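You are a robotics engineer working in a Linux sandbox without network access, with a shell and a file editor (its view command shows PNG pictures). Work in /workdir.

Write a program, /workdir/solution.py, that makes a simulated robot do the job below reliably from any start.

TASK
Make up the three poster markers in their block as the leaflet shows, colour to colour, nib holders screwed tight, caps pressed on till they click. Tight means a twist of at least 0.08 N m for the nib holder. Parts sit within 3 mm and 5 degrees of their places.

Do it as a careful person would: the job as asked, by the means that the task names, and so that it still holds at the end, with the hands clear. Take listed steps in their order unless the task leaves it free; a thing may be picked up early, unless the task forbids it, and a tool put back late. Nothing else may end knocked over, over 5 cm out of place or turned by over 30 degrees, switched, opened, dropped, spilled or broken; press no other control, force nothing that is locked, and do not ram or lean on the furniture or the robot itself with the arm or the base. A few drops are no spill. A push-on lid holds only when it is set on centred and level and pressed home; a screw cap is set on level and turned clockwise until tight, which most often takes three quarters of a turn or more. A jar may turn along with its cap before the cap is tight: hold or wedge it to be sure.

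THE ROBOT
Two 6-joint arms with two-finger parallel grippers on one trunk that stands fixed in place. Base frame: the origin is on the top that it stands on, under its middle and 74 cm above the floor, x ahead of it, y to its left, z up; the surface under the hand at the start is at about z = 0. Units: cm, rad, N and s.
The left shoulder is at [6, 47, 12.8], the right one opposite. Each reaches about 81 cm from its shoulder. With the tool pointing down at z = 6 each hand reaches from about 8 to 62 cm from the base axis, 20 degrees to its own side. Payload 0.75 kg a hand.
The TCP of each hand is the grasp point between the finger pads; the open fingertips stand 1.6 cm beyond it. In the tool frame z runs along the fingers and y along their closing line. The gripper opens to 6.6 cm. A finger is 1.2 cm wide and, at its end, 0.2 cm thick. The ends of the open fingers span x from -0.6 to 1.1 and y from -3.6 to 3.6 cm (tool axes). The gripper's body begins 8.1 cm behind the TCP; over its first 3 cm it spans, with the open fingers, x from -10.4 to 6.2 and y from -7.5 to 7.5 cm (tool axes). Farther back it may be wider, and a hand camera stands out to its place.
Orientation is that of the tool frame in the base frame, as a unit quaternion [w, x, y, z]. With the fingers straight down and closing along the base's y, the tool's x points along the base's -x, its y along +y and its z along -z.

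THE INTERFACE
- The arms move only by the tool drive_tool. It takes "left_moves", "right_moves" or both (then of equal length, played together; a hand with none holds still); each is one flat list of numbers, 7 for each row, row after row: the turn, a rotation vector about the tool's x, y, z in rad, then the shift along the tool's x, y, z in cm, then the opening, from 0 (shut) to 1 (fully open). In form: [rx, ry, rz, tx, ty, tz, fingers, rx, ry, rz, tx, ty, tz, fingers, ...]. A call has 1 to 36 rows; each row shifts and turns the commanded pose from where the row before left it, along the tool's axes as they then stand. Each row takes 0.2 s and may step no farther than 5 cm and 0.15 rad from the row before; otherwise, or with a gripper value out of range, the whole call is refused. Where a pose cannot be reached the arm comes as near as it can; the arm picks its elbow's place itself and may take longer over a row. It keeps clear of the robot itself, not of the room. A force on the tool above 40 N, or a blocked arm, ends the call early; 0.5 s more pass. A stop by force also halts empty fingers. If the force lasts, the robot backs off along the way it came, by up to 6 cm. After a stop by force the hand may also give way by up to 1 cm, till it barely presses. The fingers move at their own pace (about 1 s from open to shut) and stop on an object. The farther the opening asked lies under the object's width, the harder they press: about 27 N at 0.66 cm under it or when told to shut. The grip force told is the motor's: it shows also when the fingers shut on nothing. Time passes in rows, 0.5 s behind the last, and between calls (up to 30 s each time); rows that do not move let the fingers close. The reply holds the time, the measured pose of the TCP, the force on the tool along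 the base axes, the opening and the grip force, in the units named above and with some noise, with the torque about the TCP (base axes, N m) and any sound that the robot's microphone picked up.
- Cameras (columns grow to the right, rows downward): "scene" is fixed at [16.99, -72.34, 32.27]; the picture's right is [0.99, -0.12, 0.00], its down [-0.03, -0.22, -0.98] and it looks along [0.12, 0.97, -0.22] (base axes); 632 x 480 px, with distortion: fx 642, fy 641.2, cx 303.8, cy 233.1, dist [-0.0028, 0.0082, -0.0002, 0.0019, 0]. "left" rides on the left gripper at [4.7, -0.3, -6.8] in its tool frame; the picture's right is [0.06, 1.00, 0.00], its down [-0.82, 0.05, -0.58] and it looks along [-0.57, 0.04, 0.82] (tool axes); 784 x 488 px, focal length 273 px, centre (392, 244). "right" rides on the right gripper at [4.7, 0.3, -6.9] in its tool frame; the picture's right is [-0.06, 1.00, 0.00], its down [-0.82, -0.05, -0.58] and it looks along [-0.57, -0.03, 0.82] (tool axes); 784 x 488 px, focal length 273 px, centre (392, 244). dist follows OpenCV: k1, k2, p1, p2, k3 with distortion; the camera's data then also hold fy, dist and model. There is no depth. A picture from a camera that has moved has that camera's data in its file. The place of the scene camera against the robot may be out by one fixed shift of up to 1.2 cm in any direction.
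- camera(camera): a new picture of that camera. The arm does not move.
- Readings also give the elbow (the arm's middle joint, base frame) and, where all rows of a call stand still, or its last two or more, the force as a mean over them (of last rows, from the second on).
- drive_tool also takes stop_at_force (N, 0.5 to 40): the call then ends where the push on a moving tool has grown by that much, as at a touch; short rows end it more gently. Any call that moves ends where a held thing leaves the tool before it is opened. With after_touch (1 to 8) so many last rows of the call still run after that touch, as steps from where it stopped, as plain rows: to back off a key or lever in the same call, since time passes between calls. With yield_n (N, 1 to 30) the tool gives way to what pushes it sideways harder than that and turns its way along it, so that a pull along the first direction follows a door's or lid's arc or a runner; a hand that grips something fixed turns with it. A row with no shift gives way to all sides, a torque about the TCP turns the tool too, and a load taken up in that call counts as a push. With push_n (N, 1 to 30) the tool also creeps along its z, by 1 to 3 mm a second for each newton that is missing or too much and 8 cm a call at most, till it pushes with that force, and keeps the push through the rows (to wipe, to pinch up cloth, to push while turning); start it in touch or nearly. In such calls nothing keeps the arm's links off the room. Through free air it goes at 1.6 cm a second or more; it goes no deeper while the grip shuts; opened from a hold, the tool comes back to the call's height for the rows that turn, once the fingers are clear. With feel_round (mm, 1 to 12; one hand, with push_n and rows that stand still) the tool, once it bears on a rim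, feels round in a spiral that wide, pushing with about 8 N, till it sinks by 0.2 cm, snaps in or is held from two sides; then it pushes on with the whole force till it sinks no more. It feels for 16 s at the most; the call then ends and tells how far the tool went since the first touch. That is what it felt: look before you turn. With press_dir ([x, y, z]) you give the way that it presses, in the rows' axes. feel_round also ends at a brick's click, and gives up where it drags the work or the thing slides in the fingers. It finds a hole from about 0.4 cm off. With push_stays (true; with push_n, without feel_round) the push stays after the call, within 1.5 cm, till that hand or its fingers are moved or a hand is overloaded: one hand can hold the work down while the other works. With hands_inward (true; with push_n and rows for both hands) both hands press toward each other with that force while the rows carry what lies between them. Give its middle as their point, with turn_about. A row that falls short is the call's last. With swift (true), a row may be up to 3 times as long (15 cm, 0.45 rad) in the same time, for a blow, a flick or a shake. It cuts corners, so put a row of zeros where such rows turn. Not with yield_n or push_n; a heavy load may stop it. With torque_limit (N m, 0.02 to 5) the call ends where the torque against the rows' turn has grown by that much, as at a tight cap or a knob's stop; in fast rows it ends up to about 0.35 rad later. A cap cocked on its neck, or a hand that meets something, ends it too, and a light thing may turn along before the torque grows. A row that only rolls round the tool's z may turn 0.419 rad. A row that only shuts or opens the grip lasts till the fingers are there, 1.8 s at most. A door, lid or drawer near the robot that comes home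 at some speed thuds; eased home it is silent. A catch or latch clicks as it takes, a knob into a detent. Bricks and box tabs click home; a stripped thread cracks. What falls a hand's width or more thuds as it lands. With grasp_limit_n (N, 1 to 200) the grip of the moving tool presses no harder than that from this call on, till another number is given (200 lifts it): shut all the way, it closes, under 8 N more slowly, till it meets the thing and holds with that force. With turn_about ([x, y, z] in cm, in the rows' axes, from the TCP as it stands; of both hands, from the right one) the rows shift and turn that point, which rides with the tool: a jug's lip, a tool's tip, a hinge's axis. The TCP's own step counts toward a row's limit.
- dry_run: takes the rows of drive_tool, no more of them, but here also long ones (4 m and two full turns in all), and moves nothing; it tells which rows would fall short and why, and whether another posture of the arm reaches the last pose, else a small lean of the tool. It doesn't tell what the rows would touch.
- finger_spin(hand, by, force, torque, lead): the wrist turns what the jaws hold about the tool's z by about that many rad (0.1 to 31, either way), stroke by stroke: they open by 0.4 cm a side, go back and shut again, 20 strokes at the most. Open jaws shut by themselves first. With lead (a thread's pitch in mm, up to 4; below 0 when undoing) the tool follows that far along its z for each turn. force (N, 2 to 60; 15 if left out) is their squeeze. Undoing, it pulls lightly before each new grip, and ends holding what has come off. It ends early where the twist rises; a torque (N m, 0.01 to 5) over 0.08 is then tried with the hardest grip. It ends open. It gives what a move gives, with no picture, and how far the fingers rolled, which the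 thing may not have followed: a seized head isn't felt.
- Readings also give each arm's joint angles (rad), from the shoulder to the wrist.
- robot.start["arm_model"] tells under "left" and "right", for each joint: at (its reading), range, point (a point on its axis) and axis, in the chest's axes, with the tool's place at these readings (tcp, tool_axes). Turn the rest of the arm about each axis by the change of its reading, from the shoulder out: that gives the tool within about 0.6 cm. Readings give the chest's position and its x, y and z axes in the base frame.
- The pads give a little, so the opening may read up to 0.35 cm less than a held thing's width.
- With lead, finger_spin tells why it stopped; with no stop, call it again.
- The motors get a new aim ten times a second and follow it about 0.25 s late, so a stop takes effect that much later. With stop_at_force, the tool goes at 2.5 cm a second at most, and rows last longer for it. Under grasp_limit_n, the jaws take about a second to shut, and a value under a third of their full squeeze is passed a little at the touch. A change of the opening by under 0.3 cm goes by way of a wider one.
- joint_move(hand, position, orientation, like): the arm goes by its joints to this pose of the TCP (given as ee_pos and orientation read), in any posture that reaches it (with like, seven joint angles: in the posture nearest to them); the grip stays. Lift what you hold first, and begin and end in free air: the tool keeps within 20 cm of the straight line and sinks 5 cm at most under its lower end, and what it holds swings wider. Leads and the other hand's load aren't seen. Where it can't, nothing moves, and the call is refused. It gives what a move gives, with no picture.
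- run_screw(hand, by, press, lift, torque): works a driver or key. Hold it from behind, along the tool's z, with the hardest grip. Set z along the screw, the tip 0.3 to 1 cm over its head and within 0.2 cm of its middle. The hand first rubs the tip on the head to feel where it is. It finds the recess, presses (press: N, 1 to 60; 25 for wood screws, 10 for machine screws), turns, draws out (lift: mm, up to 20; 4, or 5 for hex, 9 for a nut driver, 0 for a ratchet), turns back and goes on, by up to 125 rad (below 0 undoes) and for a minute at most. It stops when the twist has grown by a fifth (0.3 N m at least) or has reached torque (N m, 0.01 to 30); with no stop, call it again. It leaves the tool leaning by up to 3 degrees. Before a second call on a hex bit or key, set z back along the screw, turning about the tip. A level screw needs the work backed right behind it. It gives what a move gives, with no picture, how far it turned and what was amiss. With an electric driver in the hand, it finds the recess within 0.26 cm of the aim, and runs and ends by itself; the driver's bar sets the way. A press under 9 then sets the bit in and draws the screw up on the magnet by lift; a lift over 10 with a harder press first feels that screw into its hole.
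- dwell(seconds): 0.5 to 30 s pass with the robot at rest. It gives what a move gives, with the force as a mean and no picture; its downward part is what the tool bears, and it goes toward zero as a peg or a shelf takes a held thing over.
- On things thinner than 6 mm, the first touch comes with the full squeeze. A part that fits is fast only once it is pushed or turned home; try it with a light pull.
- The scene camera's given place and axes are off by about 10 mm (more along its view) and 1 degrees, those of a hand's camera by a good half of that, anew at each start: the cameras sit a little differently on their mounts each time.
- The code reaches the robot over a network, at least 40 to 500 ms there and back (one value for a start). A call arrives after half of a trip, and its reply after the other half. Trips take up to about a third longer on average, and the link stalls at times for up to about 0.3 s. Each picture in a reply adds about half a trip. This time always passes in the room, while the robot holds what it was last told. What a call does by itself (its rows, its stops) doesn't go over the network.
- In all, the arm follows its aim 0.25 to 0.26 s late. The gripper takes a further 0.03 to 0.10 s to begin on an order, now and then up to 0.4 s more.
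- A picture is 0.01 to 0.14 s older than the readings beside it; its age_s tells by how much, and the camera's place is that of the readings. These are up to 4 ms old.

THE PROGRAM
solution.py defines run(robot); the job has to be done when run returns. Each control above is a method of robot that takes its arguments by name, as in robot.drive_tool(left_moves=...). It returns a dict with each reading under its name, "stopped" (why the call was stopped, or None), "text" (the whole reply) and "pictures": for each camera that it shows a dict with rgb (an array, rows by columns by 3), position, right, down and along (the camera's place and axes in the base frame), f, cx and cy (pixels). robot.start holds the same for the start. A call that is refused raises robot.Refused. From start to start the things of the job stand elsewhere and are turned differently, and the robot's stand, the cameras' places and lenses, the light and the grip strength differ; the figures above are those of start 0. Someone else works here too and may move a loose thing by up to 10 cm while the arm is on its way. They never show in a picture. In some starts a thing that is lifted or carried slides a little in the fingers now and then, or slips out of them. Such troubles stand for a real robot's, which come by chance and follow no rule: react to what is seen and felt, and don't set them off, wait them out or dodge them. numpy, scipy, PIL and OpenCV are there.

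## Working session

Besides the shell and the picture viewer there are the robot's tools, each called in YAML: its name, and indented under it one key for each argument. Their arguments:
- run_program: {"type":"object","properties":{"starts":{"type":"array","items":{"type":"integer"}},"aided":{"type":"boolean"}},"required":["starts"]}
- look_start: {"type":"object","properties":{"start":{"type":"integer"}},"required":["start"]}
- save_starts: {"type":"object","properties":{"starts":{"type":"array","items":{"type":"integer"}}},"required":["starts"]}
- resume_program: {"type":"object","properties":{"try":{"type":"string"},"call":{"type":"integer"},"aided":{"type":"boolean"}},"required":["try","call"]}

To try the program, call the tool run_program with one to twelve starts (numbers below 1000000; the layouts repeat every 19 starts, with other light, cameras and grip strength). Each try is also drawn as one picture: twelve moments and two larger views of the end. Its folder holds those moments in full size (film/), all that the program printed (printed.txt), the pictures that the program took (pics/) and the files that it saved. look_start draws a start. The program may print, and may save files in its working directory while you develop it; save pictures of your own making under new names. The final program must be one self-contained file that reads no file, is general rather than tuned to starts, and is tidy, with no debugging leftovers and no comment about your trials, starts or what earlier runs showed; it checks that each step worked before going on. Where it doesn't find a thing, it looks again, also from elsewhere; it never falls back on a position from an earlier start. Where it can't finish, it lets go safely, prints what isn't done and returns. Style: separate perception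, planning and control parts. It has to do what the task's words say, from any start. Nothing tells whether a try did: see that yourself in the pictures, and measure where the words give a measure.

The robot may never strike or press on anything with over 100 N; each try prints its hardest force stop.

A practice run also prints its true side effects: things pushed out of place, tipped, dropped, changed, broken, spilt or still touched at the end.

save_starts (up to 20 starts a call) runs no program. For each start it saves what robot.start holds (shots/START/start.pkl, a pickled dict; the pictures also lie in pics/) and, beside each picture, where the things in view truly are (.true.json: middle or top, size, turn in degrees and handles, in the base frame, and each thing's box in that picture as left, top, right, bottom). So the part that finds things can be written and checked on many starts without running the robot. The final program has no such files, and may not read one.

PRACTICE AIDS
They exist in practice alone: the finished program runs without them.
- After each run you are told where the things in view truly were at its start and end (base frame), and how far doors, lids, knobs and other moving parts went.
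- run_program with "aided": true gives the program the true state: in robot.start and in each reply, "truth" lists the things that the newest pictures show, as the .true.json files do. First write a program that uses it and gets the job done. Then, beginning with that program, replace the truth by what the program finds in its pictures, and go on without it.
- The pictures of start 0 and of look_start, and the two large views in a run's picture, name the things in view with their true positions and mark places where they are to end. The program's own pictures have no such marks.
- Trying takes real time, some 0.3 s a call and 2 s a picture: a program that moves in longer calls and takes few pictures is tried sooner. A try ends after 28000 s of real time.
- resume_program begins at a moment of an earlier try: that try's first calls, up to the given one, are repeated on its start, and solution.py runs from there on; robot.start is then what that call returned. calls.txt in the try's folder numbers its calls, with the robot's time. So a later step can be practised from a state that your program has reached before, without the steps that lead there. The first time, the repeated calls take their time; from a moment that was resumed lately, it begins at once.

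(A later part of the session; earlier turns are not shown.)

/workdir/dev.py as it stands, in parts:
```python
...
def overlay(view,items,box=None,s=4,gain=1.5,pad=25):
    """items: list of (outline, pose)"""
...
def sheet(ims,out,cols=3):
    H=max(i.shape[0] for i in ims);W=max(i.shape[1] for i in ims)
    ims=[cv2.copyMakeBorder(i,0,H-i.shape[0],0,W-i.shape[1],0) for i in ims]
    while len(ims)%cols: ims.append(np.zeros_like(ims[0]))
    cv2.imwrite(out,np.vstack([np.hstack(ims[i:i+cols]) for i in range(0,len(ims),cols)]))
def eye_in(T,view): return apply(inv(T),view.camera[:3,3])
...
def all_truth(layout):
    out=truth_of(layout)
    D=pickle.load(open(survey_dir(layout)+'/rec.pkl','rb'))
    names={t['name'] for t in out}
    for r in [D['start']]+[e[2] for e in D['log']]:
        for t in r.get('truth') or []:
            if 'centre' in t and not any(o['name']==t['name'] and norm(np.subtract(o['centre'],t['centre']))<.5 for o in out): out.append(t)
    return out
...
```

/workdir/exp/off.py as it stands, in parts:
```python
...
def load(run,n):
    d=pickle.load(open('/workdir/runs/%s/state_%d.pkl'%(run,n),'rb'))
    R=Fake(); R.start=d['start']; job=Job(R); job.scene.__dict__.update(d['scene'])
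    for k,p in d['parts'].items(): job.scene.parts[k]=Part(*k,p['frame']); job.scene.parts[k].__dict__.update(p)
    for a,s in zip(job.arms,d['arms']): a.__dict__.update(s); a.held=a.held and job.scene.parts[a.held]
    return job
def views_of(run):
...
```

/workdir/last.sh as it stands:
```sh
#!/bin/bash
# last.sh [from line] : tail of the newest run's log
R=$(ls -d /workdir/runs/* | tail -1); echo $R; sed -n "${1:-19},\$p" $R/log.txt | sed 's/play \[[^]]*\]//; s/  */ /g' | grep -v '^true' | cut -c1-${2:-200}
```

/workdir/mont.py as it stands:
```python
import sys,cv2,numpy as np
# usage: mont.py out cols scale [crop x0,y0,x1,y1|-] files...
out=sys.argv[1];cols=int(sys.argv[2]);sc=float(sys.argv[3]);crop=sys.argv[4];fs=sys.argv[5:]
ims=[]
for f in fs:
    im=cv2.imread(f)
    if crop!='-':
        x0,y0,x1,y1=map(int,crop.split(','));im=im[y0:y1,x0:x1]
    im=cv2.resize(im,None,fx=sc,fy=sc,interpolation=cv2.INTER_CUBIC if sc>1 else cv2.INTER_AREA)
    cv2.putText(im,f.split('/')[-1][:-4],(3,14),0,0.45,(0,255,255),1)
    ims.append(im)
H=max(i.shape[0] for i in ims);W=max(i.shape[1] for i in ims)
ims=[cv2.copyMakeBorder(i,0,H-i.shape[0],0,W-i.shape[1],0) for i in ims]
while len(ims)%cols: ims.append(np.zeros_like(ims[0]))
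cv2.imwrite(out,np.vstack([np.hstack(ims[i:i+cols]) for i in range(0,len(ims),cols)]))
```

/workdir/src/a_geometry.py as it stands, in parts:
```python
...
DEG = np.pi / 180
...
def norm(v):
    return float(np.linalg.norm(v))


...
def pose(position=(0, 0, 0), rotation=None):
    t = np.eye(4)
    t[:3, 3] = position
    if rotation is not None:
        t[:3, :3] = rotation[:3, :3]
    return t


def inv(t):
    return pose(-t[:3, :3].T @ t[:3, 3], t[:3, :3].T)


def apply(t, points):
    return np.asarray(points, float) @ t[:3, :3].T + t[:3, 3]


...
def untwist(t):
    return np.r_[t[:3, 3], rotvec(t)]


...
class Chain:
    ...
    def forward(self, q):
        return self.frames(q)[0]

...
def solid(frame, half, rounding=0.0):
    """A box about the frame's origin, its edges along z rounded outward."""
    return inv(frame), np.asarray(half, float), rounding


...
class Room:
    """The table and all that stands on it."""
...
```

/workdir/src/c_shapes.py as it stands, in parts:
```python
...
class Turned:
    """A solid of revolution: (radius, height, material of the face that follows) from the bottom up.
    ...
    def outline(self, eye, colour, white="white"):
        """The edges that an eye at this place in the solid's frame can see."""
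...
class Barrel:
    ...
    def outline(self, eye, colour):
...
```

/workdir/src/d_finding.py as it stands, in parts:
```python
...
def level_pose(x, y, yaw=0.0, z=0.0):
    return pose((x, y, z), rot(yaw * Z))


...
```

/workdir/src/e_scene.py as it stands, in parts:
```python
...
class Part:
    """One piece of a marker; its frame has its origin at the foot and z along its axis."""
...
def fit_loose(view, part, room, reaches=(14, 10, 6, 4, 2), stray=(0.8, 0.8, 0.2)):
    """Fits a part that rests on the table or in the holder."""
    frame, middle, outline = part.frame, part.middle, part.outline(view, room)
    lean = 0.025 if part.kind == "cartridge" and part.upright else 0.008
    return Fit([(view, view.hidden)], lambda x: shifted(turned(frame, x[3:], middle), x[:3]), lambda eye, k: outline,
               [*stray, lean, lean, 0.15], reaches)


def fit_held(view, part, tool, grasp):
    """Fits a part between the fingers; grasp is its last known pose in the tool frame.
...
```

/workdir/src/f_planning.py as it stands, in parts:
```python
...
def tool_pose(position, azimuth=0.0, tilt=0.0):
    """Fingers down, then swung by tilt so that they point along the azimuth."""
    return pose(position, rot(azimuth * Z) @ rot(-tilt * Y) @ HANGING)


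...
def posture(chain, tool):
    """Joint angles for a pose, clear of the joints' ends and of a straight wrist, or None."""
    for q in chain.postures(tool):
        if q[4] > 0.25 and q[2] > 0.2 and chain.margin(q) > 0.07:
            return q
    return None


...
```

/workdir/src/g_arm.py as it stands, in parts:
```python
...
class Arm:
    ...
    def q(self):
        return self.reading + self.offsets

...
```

```bash
cd /workdir && ./last.sh 1 330 | grep -v slide
```

```text
/workdir/runs/026_start60
[224 387s 82] PLAN red cap [24.29 4.19 1.6 ] l0/1.9 cost 2.9 1s
[226 390s 87] fit_loose [-0.14 0.16 0.18] [ 0.33 -0.15 -0.12] share 0.99 n 47 sig [0.01 0.02 0.05]
[231 400s 99] q [ 1. -0.07 1.77 -0.04 1.43 -1.18] grasp [-0. -0.01 2.67 -0.01 3.14 0. ]
[232 400s 102] fit_held [ 0.23 0.01 -0.1 ] [-0.1 -3.16 0.03] share 0.88 n 21 sig [0.14 0.01 0.13]
[232 400s 102] fit_block [ 0.06 -0.12 0.14] [-5.61 -2.52 0.03] share 0.86 n 42 sig [0.03 0.06 0.06]
[232 400s 102] fit_marker [-0.5 -0.38 0. ] [ 0.08 -0.11 0.04] share 0.42 n 6 sig [0.31 0.4 0.3 ]
[232 400s 102] [('marker ', [21.5, 17.5, 5.9], 0), ('nib hol', [21.5, 17.5, 12.7], 0), ('marker ', [24.2, 18.9, 18.1], 2)]
[234 401s 106] fit_held [ 0.07 0. -0.07] [ 0.17 -1.09 0.02] share 0.91 n 20 sig [0.13 0.01 0.14]
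[234 401s 106] fit_marker [0.07 0.09 0. ] [ 0.56 -0.4 0.01] share 0.31 n 4 sig [0.41 0.29 0.3 ]
[234 401s 106] rel [0.01 0.03 3.47] [('marker ', [21.5, 17.5, 5.9], 0), ('nib hol', [21.5, 17.5, 12.7], 0), ('marker ', [21.2, 18.4, 17.7], 5)]
[235 403s 108] rel [ 0.04 -0.02 2.52] F [ 0.3 1.8 -2.1] None w 2.14
[238 408s 117] rel [0.02 0.07 1.19] F [-0.3 -0.4 -0.5] None w 2.12
[239 408s 119] [(' block', [27.3, 15.3, 1.7], -21.0, 0), ('barrel', [21.4, 17.6, 5.9], -21.0, 2), ('holder', [21.3, 17.8, 12.7], -103.0, 2), ('er cap', [21.2, 18.1, 15.5], 23.0, 7)]
[239 408s 119] SNAP
[240 409s 122] rel [-0.1 -0.07 1.18] F [ 0.5 -3.6 2.8] [1.25, -4.15, 3.01] w 2.12
[241 409s 123] [(' block', [27.3, 15.3, 1.7], -21.0, 0), ('barrel', [21.5, 17.5, 5.9], -21.0, 1), ('holder', [21.4, 17.6, 12.7], -103.0, 1), ('er cap', [21.3, 18.0, 15.5], 22.0, 8)]
[242 411s 126] rel [-0.08 -0.02 0.93] F [ 1.9 -4.8 3.4] [1.58, -4.23, 3.59] w 2.12
[243 411s 127] [(' block', [27.3, 15.3, 1.7], -21.0, 0), ('barrel', [21.4, 17.6, 5.9], -21.0, 2), ('holder', [21.3, 17.7, 12.7], -103.0, 2), ('er cap', [21.2, 18.0, 15.2], 22.0, 8)]
[244 412s 130] rel [-0.05 -0. 0.72] F [ 1.2 -3.1 3. ] [1.76, -3.93, 3.77] w 2.12
[245 412s 132] [(' block', [27.3, 15.3, 1.7], -21.0, 0), ('barrel', [21.4, 17.6, 5.9], -21.0, 2), ('holder', [21.3, 17.8, 12.7], -103.0, 2), ('er cap', [21.2, 18.0, 15.0], 22.0, 8)]
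[246 414s 135] rel [-0.08 -0.03 0.56] F [ 0.5 -2. 4.8] [1.28, -3.0, 5.39] w 2.12
[247 414s 136] [(' block', [27.3, 15.3, 1.7], -21.0, 0), ('barrel', [21.4, 17.6, 5.9], -21.0, 2), ('holder', [21.3, 17.8, 12.7], -103.0, 2), ('er cap', [21.3, 18.0, 14.8], 22.0, 8)]
[248 415s 139] rel [-0.18 -0.15 0.48] F [ 1.7 -5. 11. ] [2.12, -4.61, 9.7] w 2.12
[249 415s 141] [(' block', [27.3, 15.3, 1.7], -21.0, 0), ('barrel', [21.4, 17.5, 5.9], -21.0, 1), ('holder', [21.4, 17.6, 12.7], -103.0, 1), ('er cap', [21.3, 17.8, 14.8], 22.0, 9)]
[250 417s 144] rel [-0.25 -0.25 0.4 ] F [ 2.7 -6.3 16.5] [2.74, -6.08, 16.04] w 2.12
[251 417s 146] [(' block', [27.3, 15.3, 1.7], -21.0, 0), ('barrel', [21.5, 17.5, 5.9], -21.0, 1), ('holder', [21.4, 17.6, 12.7], -104.0, 1), ('er cap', [21.4, 17.7, 14.8], 22.0, 8)]
[252 418s 149] rel [-0.28 -0.27 0.31] F [ 2.7 -5.6 17.9] [2.64, -5.45, 18.43] w 2.12
[253 418s 150] [(' block', [27.3, 15.3, 1.7], -21.0, 0), ('barrel', [21.5, 17.5, 5.9], -21.0, 1), ('holder', [21.5, 17.6, 12.7], -104.0, 1), ('er cap', [21.4, 17.7, 14.7], 22.0, 6)]
[254 420s 154] << drive_tool {} heard: snap
[254 420s 154] rel [-0.24 -0.24 0.09] F [ 1.6 -5. 18.3] [1.56, -4.49, 18.19] w 2.14
[255 420s 155] [(' block', [27.3, 15.3, 1.7], -21.0, 0), ('barrel', [21.5, 17.5, 5.9], -21.0, 1), ('holder', [21.4, 17.6, 12.7], -104.0, 1), ('er cap', [21.4, 17.8, 14.7], 21.0, 4)]
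[256 421s 158] rel [-0.27 -0.26 -0.12] F [ 0.3 -3.8 18.2] [0.82, -3.16, 18.54] w 2.14
[257 421s 160] [(' block', [27.3, 15.3, 1.7], -21.0, 0), ('barrel', [21.5, 17.5, 5.9], -22.0, 1), ('holder', [21.4, 17.6, 12.7], -104.0, 1), ('er cap', [21.4, 17.7, 14.7], 21.0, 4)]
[258 423s 163] rel [-0.3 -0.27 -0.21] F [-1. -1.3 18.3] [-0.32, -1.72, 18.88] w 2.14
[259 423s 164] [(' block', [27.3, 15.3, 1.7], -21.0, 0), ('barrel', [21.5, 17.5, 5.9], -22.0, 1), ('holder', [21.4, 17.6, 12.7], -105.0, 1), ('er cap', [21.4, 17.7, 14.7], 21.0, 4)]
[260 424s 167] rel [-0.24 -0.21 -0.53] F [-0.2 -1.3 19.1] [0.08, -1.91, 19.22] w 2.14
[261 424s 168] [(' block', [27.3, 15.3, 1.7], -21.0, 0), ('barrel', [21.4, 17.5, 5.9], -22.0, 1), ('holder', [21.4, 17.6, 12.7], -105.0, 1), ('er cap', [21.3, 17.7, 14.7], 20.0, 5)]
[262 426s 171] rel [-0.3 -0.24 -0.61] F [ 0.6 -2.8 28. ] [-0.03, -2.21, 25.57] w 2.14
[263 426s 173] [(' block', [27.3, 15.3, 1.7], -21.0, 0), ('barrel', [21.4, 17.5, 5.9], -22.0, 1), ('holder', [21.4, 17.6, 12.6], -105.0, 1), ('er cap', [21.3, 17.7, 14.7], 21.0, 4)]
[267 431s 183] [(' block', [27.3, 15.3, 1.7], -21.0, 0), ('barrel', [21.5, 17.5, 5.9], -21.0, 0), ('holder', [21.5, 17.5, 12.7], -103.0, 0), ('er cap', [21.5, 17.5, 14.7], 22.0, 0)]
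```

```bash
cd /workdir && ./py mont.py view/m.jpg 3 0.55 - runs/023_start60/f183.jpg runs/023_start60/f185.jpg runs/023_start60/f192.jpg runs/026_start60/f226.jpg runs/026_start60/f232.jpg runs/026_start60/f234.jpg; ls runs/026_start60/pics/*.png | tail -3; python3 - <<'EOF'
import pickle
D=pickle.load(open('/workdir/runs/026_start60/rec.pkl','rb'))
for n,kw,r in D['log']:
    if 'snap' in r['text']: print({k:v for k,v in r.items() if not k.startswith(('left','right','truth','text','pictures'))})
EOF
```

```text
runs/026_start60/pics/305_left.png
runs/026_start60/pics/307_left.png
runs/026_start60/pics/311_left.png
{'stopped': None, 'time_s': 419.9, 'chest position': [0.01, -0.01, 12.79], 'chest axes': [[1.0, 0.0, 0.0001], [0.0, 1.0, 0.0001], [-0.0001, -0.0001, 1.0]], 'heard': 'snap'}
```

View /workdir/view/m.jpg

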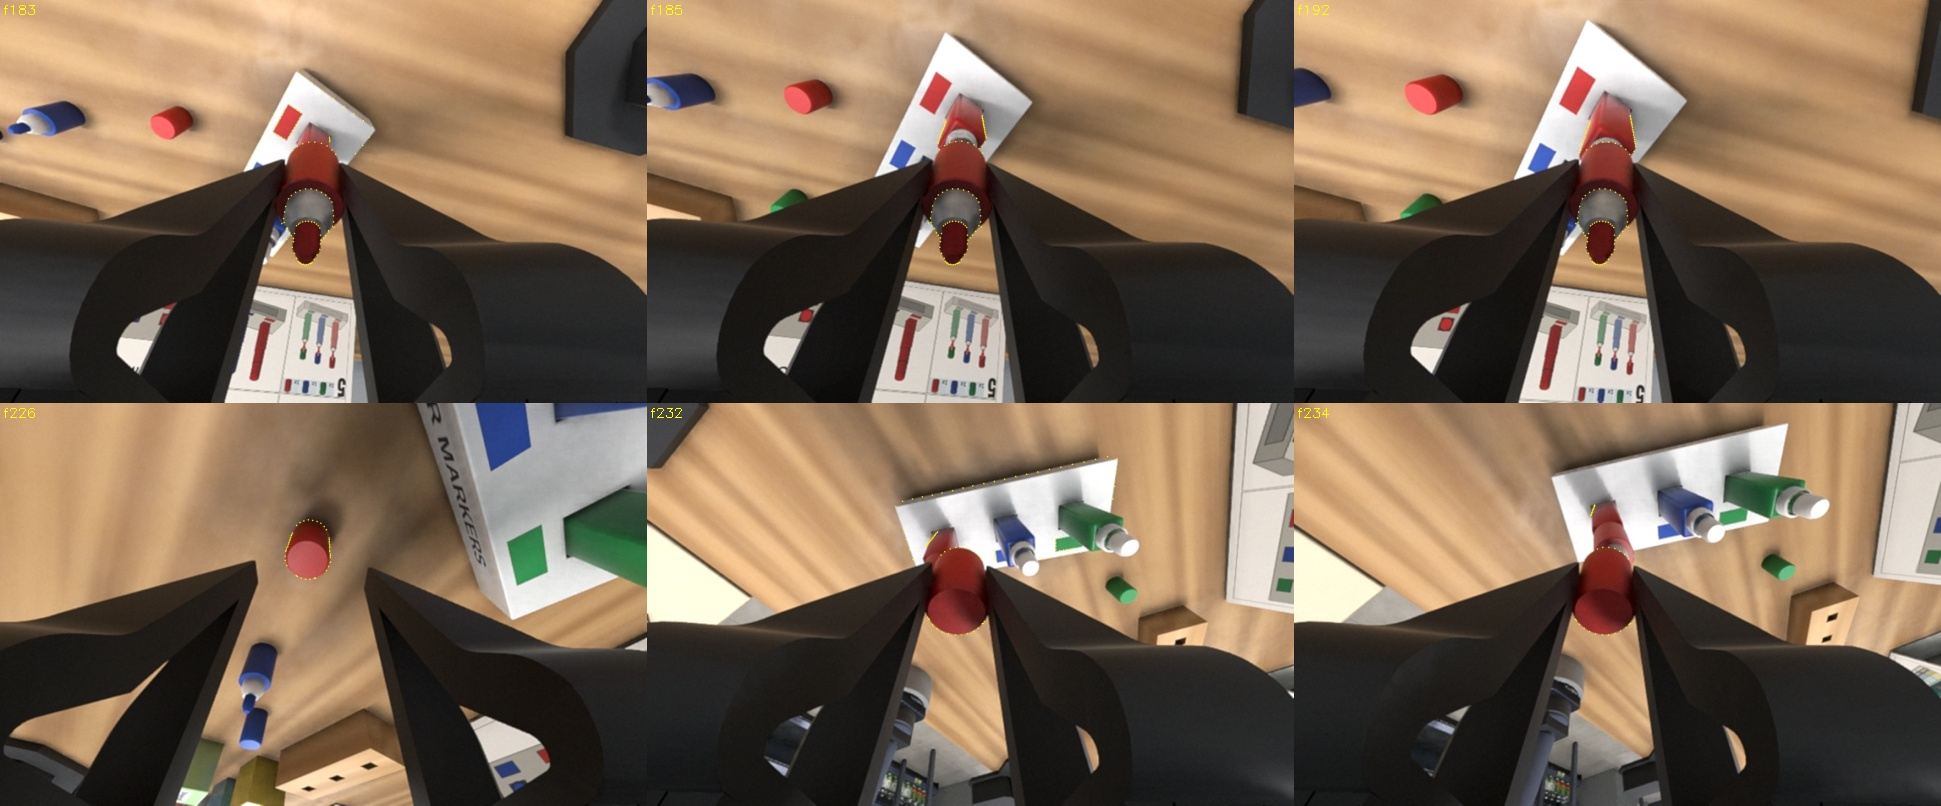

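```bash
cd /workdir && cat exp/p2.py; cat > exp/d5.py <<'EOF'
from exp.off import *
job=load('017_start60',109); C=job.chains
print([c.shoulder for c in C])
for z in (12.7,13.4,15,16,18,19.5):
    print(z,[ (q2,[r for r in np.arange(40,64,.1) if (lambda q:q is not None and q[2]>q2)(posture(C[0],tool_pose((6+r*.5,47-r*.866,z),-1.05,0)))][-1].round(1)) for q2 in (.2,.4,.6)])
for L in range(19):
    T=all_truth(L); b=[t for t in T if t['name']=='marker block'][0]; B=level_pose(*b['centre'][:2],b['yaw']*DEG)
    print(L,b['centre'],b['yaw'],[min(norm((apply(B,(s*6.2,0,0))-c.shoulder)[:2]) for c in C).__round__(1) for s in (-1,0,1)])
EOF
./py exp/d5.py
```

```text
exec(open('/workdir/dev.py').read())
import time
class FakeArm:
    def __init__(s,st,side): s.side=side; s.chain=Chain(st['arm_model'][side],np.array(st['chest position']))
def leaflet_solid(t):
    F=level_pose(*t['centre'][:2],t['yaw']*DEG)@pose((0,-9.65,0),rot(-30*DEG*X))
    return solid(F@pose((0,1.0,15.3)),(21,1.0,15.3))
def fixed(T):
    out=[]
    for t in T:
        if t['name']=='marker leaflet': out.append(leaflet_solid(t))
        elif t['name'] not in TRUE: out.append(solid(level_pose(*t['centre'][:2],t['yaw']*DEG,t['centre'][2]),np.array(t['size'])/2))
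    return out
if __name__=='__main__':
  for n in map(int,sys.argv[1:]):
    st=pickle.load(open('/workdir/shots/%d/start.pkl'%n,'rb')); arms=[FakeArm(st,s) for s in ('left','right')]; chains=[a.chain for a in arms]
    T=all_truth(n); b=[t for t in T if t['name']=='marker block'][0]; B=level_pose(*b['centre'][:2],b['yaw']*DEG)
    parts=[[TRUE[t['name']],true_frame(t)] for t in T if t['name'] in TRUE]
    base=robot_solids(chains)+fixed(T); rng=np.random.default_rng(n)
    line='%2d '%n; t0=time.process_time()
    for kind in ('barrel','cartridge'):
        mine=[p for p in parts if p[0]==kind]; slots=list(rng.permutation([-1,0,1]))
        line+='  '+kind[:3]
        for p,slot in zip(mine,slots):
            room=Room(base+[s for o in parts if o is not p for s in part_solids(SHAPES[o[0]],o[1])])
            goal=B@pose((slot*SOCKET_PITCH,0,RULES[kind].foot))
            t1=time.process_time()
            cost,moves=plan_moves(Rest(kind,p[1],room,4.5 if kind=='cartridge' else 2.5),Rest(kind,goal,room,RULES[kind].mouth-RULES[kind].foot+1,True),grips_for(arms,kind),lambda:stopovers(kind,room,chains))
            line+=' | %.1f '%cost+(' > '.join('%s%d%s'%(a.grip.arm.side[0],a.grip.tilt,'f'*a.grip.flipped)+('/%.0f'%a.grip.height if kind=='cartridge' else '')+('' if b.part[2,2]>.5 else '_') for a,b in moves) if moves else 'NONE')
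            p[1]=goal
    print(line,flush=True)
[array([ 6.01, 46.99, 12.79]), array([  6.01, -47.01,  12.79])]
12.7 [(0.2, np.float64(57.2)), (0.4, np.float64(56.9)), (0.6, np.float64(55.9))]
13.4 [(0.2, np.float64(56.9)), (0.4, np.float64(56.6)), (0.6, np.float64(55.6))]
15 [(0.2, np.float64(56.3)), (0.4, np.float64(56.0)), (0.6, np.float64(55.0))]
16 [(0.2, np.float64(55.9)), (0.4, np.float64(55.6)), (0.6, np.float64(54.6))]
18 [(0.2, np.float64(55.1)), (0.4, np.float64(54.7)), (0.6, np.float64(53.7))]
19.5 [(0.2, np.float64(54.4)), (0.4, np.float64(54.0)), (0.6, np.float64(53.0))]
0 [24.8, 9.0, 1.7] 165.0 [46.7, 42.4, 38.6]
1 [33.0, 8.1, 1.7] -88.0 [42.3, 47.3, 52.7]
2 [28.5, 4.0, 1.7] 128.0 [53.1, 48.5, 42.4]
3 [27.3, 15.3, 1.7] -21.0 [33.3, 38.2, 43.4]
4 [26.7, -7.9, 1.7] -71.0 [48.7, 44.2, 40.3]
5 [14.6, -2.6, 1.7] -71.0 [44.2, 45.2, 40.0]
6 [20.0, 17.5, 1.7] -52.0 [26.6, 32.6, 38.7]
7 [22.8, 8.2, 1.7] -83.0 [36.4, 42.3, 48.2]
8 [39.3, 9.0, 1.7] -4.0 [46.3, 50.5, 55.1]
9 [26.9, 16.7, 1.7] -19.0 [32.0, 36.8, 41.9]
10 [13.8, 1.5, 1.7] 92.0 [43.1, 46.2, 40.0]
11 [12.0, 13.0, 1.7] 178.0 [36.3, 34.5, 33.8]
12 [19.4, -1.1, 1.7] 5.0 [45.9, 47.8, 50.4]
13 [27.5, 6.9, 1.7] 164.0 [50.0, 45.5, 41.4]
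14 [28.6, 13.5, 1.7] 165.0 [45.3, 40.4, 35.9]
15 [27.9, 10.7, 1.7] -174.0 [45.4, 42.4, 40.1]
16 [14.4, 1.2, 1.7] -77.0 [40.4, 46.6, 43.3]
17 [33.5, 3.1, 1.7] 82.0 [51.4, 51.8, 47.2]
18 [12.5, -22.2, 1.7] -65.0 [30.7, 25.6, 21.2]
```

```bash
cd /workdir && cat > exp/d6.py <<'EOF'
from exp.off import *
VS=views_of('026_start60'); ims=[]
V0=[V for V in VS if V['n']==232][0]; g=V0['grasp']
for prof in [((1.125,2.95),(1.0,3.2)),((1.125,3.1),(1.05,3.2)),((1.15,3.1),(1.05,3.2)),((1.125,3.19),(1.12,3.2)),((1.15,3.19),(1.14,3.2))]:
    SH=Turned([(0,0,'colour'),(prof[0][0],0,'colour'),(*prof[0],'colour'),(*prof[1],'colour'),(0,3.2,None)])
    for V in VS[:2]:
        v=V['view']; part=Part('cap','red',V['parts']['cap','red'][0]); part.shape=SH
        f=fit_held(v,part,V['tool'],g) if V['held'] else fit_loose(v,part,Room([solid(pose(),(0,0,0))]))
        print(prof,V['n'],f.x[:3],f.x[3:]/DEG,'%.2f'%f.share)
        ims.append(overlay(v,[(SH.outline(eye_in(f.pose,v),'red'),f.pose)],None,3,1.6,12))
sheet(ims,'view/m.png',6)
import pickle
D=pickle.load(open('/workdir/runs/025_start60/rec.pkl','rb'))
print({r['stopped'] for n,kw,r in D['log'] if 'stopped' in r})
job=load('017_start60',109); c=job.chains[0]; print(untwist(inv(c.forward(np.zeros(6)))@c.forward(np.r_[0,0,0,0,0,.4])))
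EOF
./py exp/d6.py
```

```text
((1.125, 2.95), (1.0, 3.2)) 226 [-0.144  0.157  0.179] [ 0.334 -0.145 -0.116] 0.99
((1.125, 2.95), (1.0, 3.2)) 232 [ 0.225  0.015 -0.102] [-0.098 -3.162  0.033] 0.88
((1.125, 3.1), (1.05, 3.2)) 226 [-0.138  0.146  0.026] [ 0.093 -0.298 -0.912] 0.99
((1.125, 3.1), (1.05, 3.2)) 232 [0.035 0.001 0.154] [-0.516 -0.901 -0.007] 0.78
((1.15, 3.1), (1.05, 3.2)) 226 [-0.099  0.069 -0.178] [ 0.178 -0.266 -2.537] 0.99
((1.15, 3.1), (1.05, 3.2)) 232 [0.051 0.014 0.211] [-0.113 -2.445 -0.002] 0.77
((1.125, 3.19), (1.12, 3.2)) 226 [-0.134  0.14  -0.068] [-0.044 -0.373 -1.239] 0.99
((1.125, 3.19), (1.12, 3.2)) 232 [0.048 0.004 0.239] [-0.58  -2.036 -0.016] 0.80
((1.15, 3.19), (1.14, 3.2)) 226 [-0.113  0.099 -0.17 ] [ 0.106 -0.334 -8.433] 0.99
((1.15, 3.19), (1.14, 3.2)) 232 [0.073 0.014 0.279] [-0.185 -3.617 -0.006] 0.71
{None, 'stopped in row 13 (left hand): the torque grew by the amount asked; the commanded pose is now the measured one'}
[ 0.001  0.004 -0.    -0.    -0.    -0.4  ]
```

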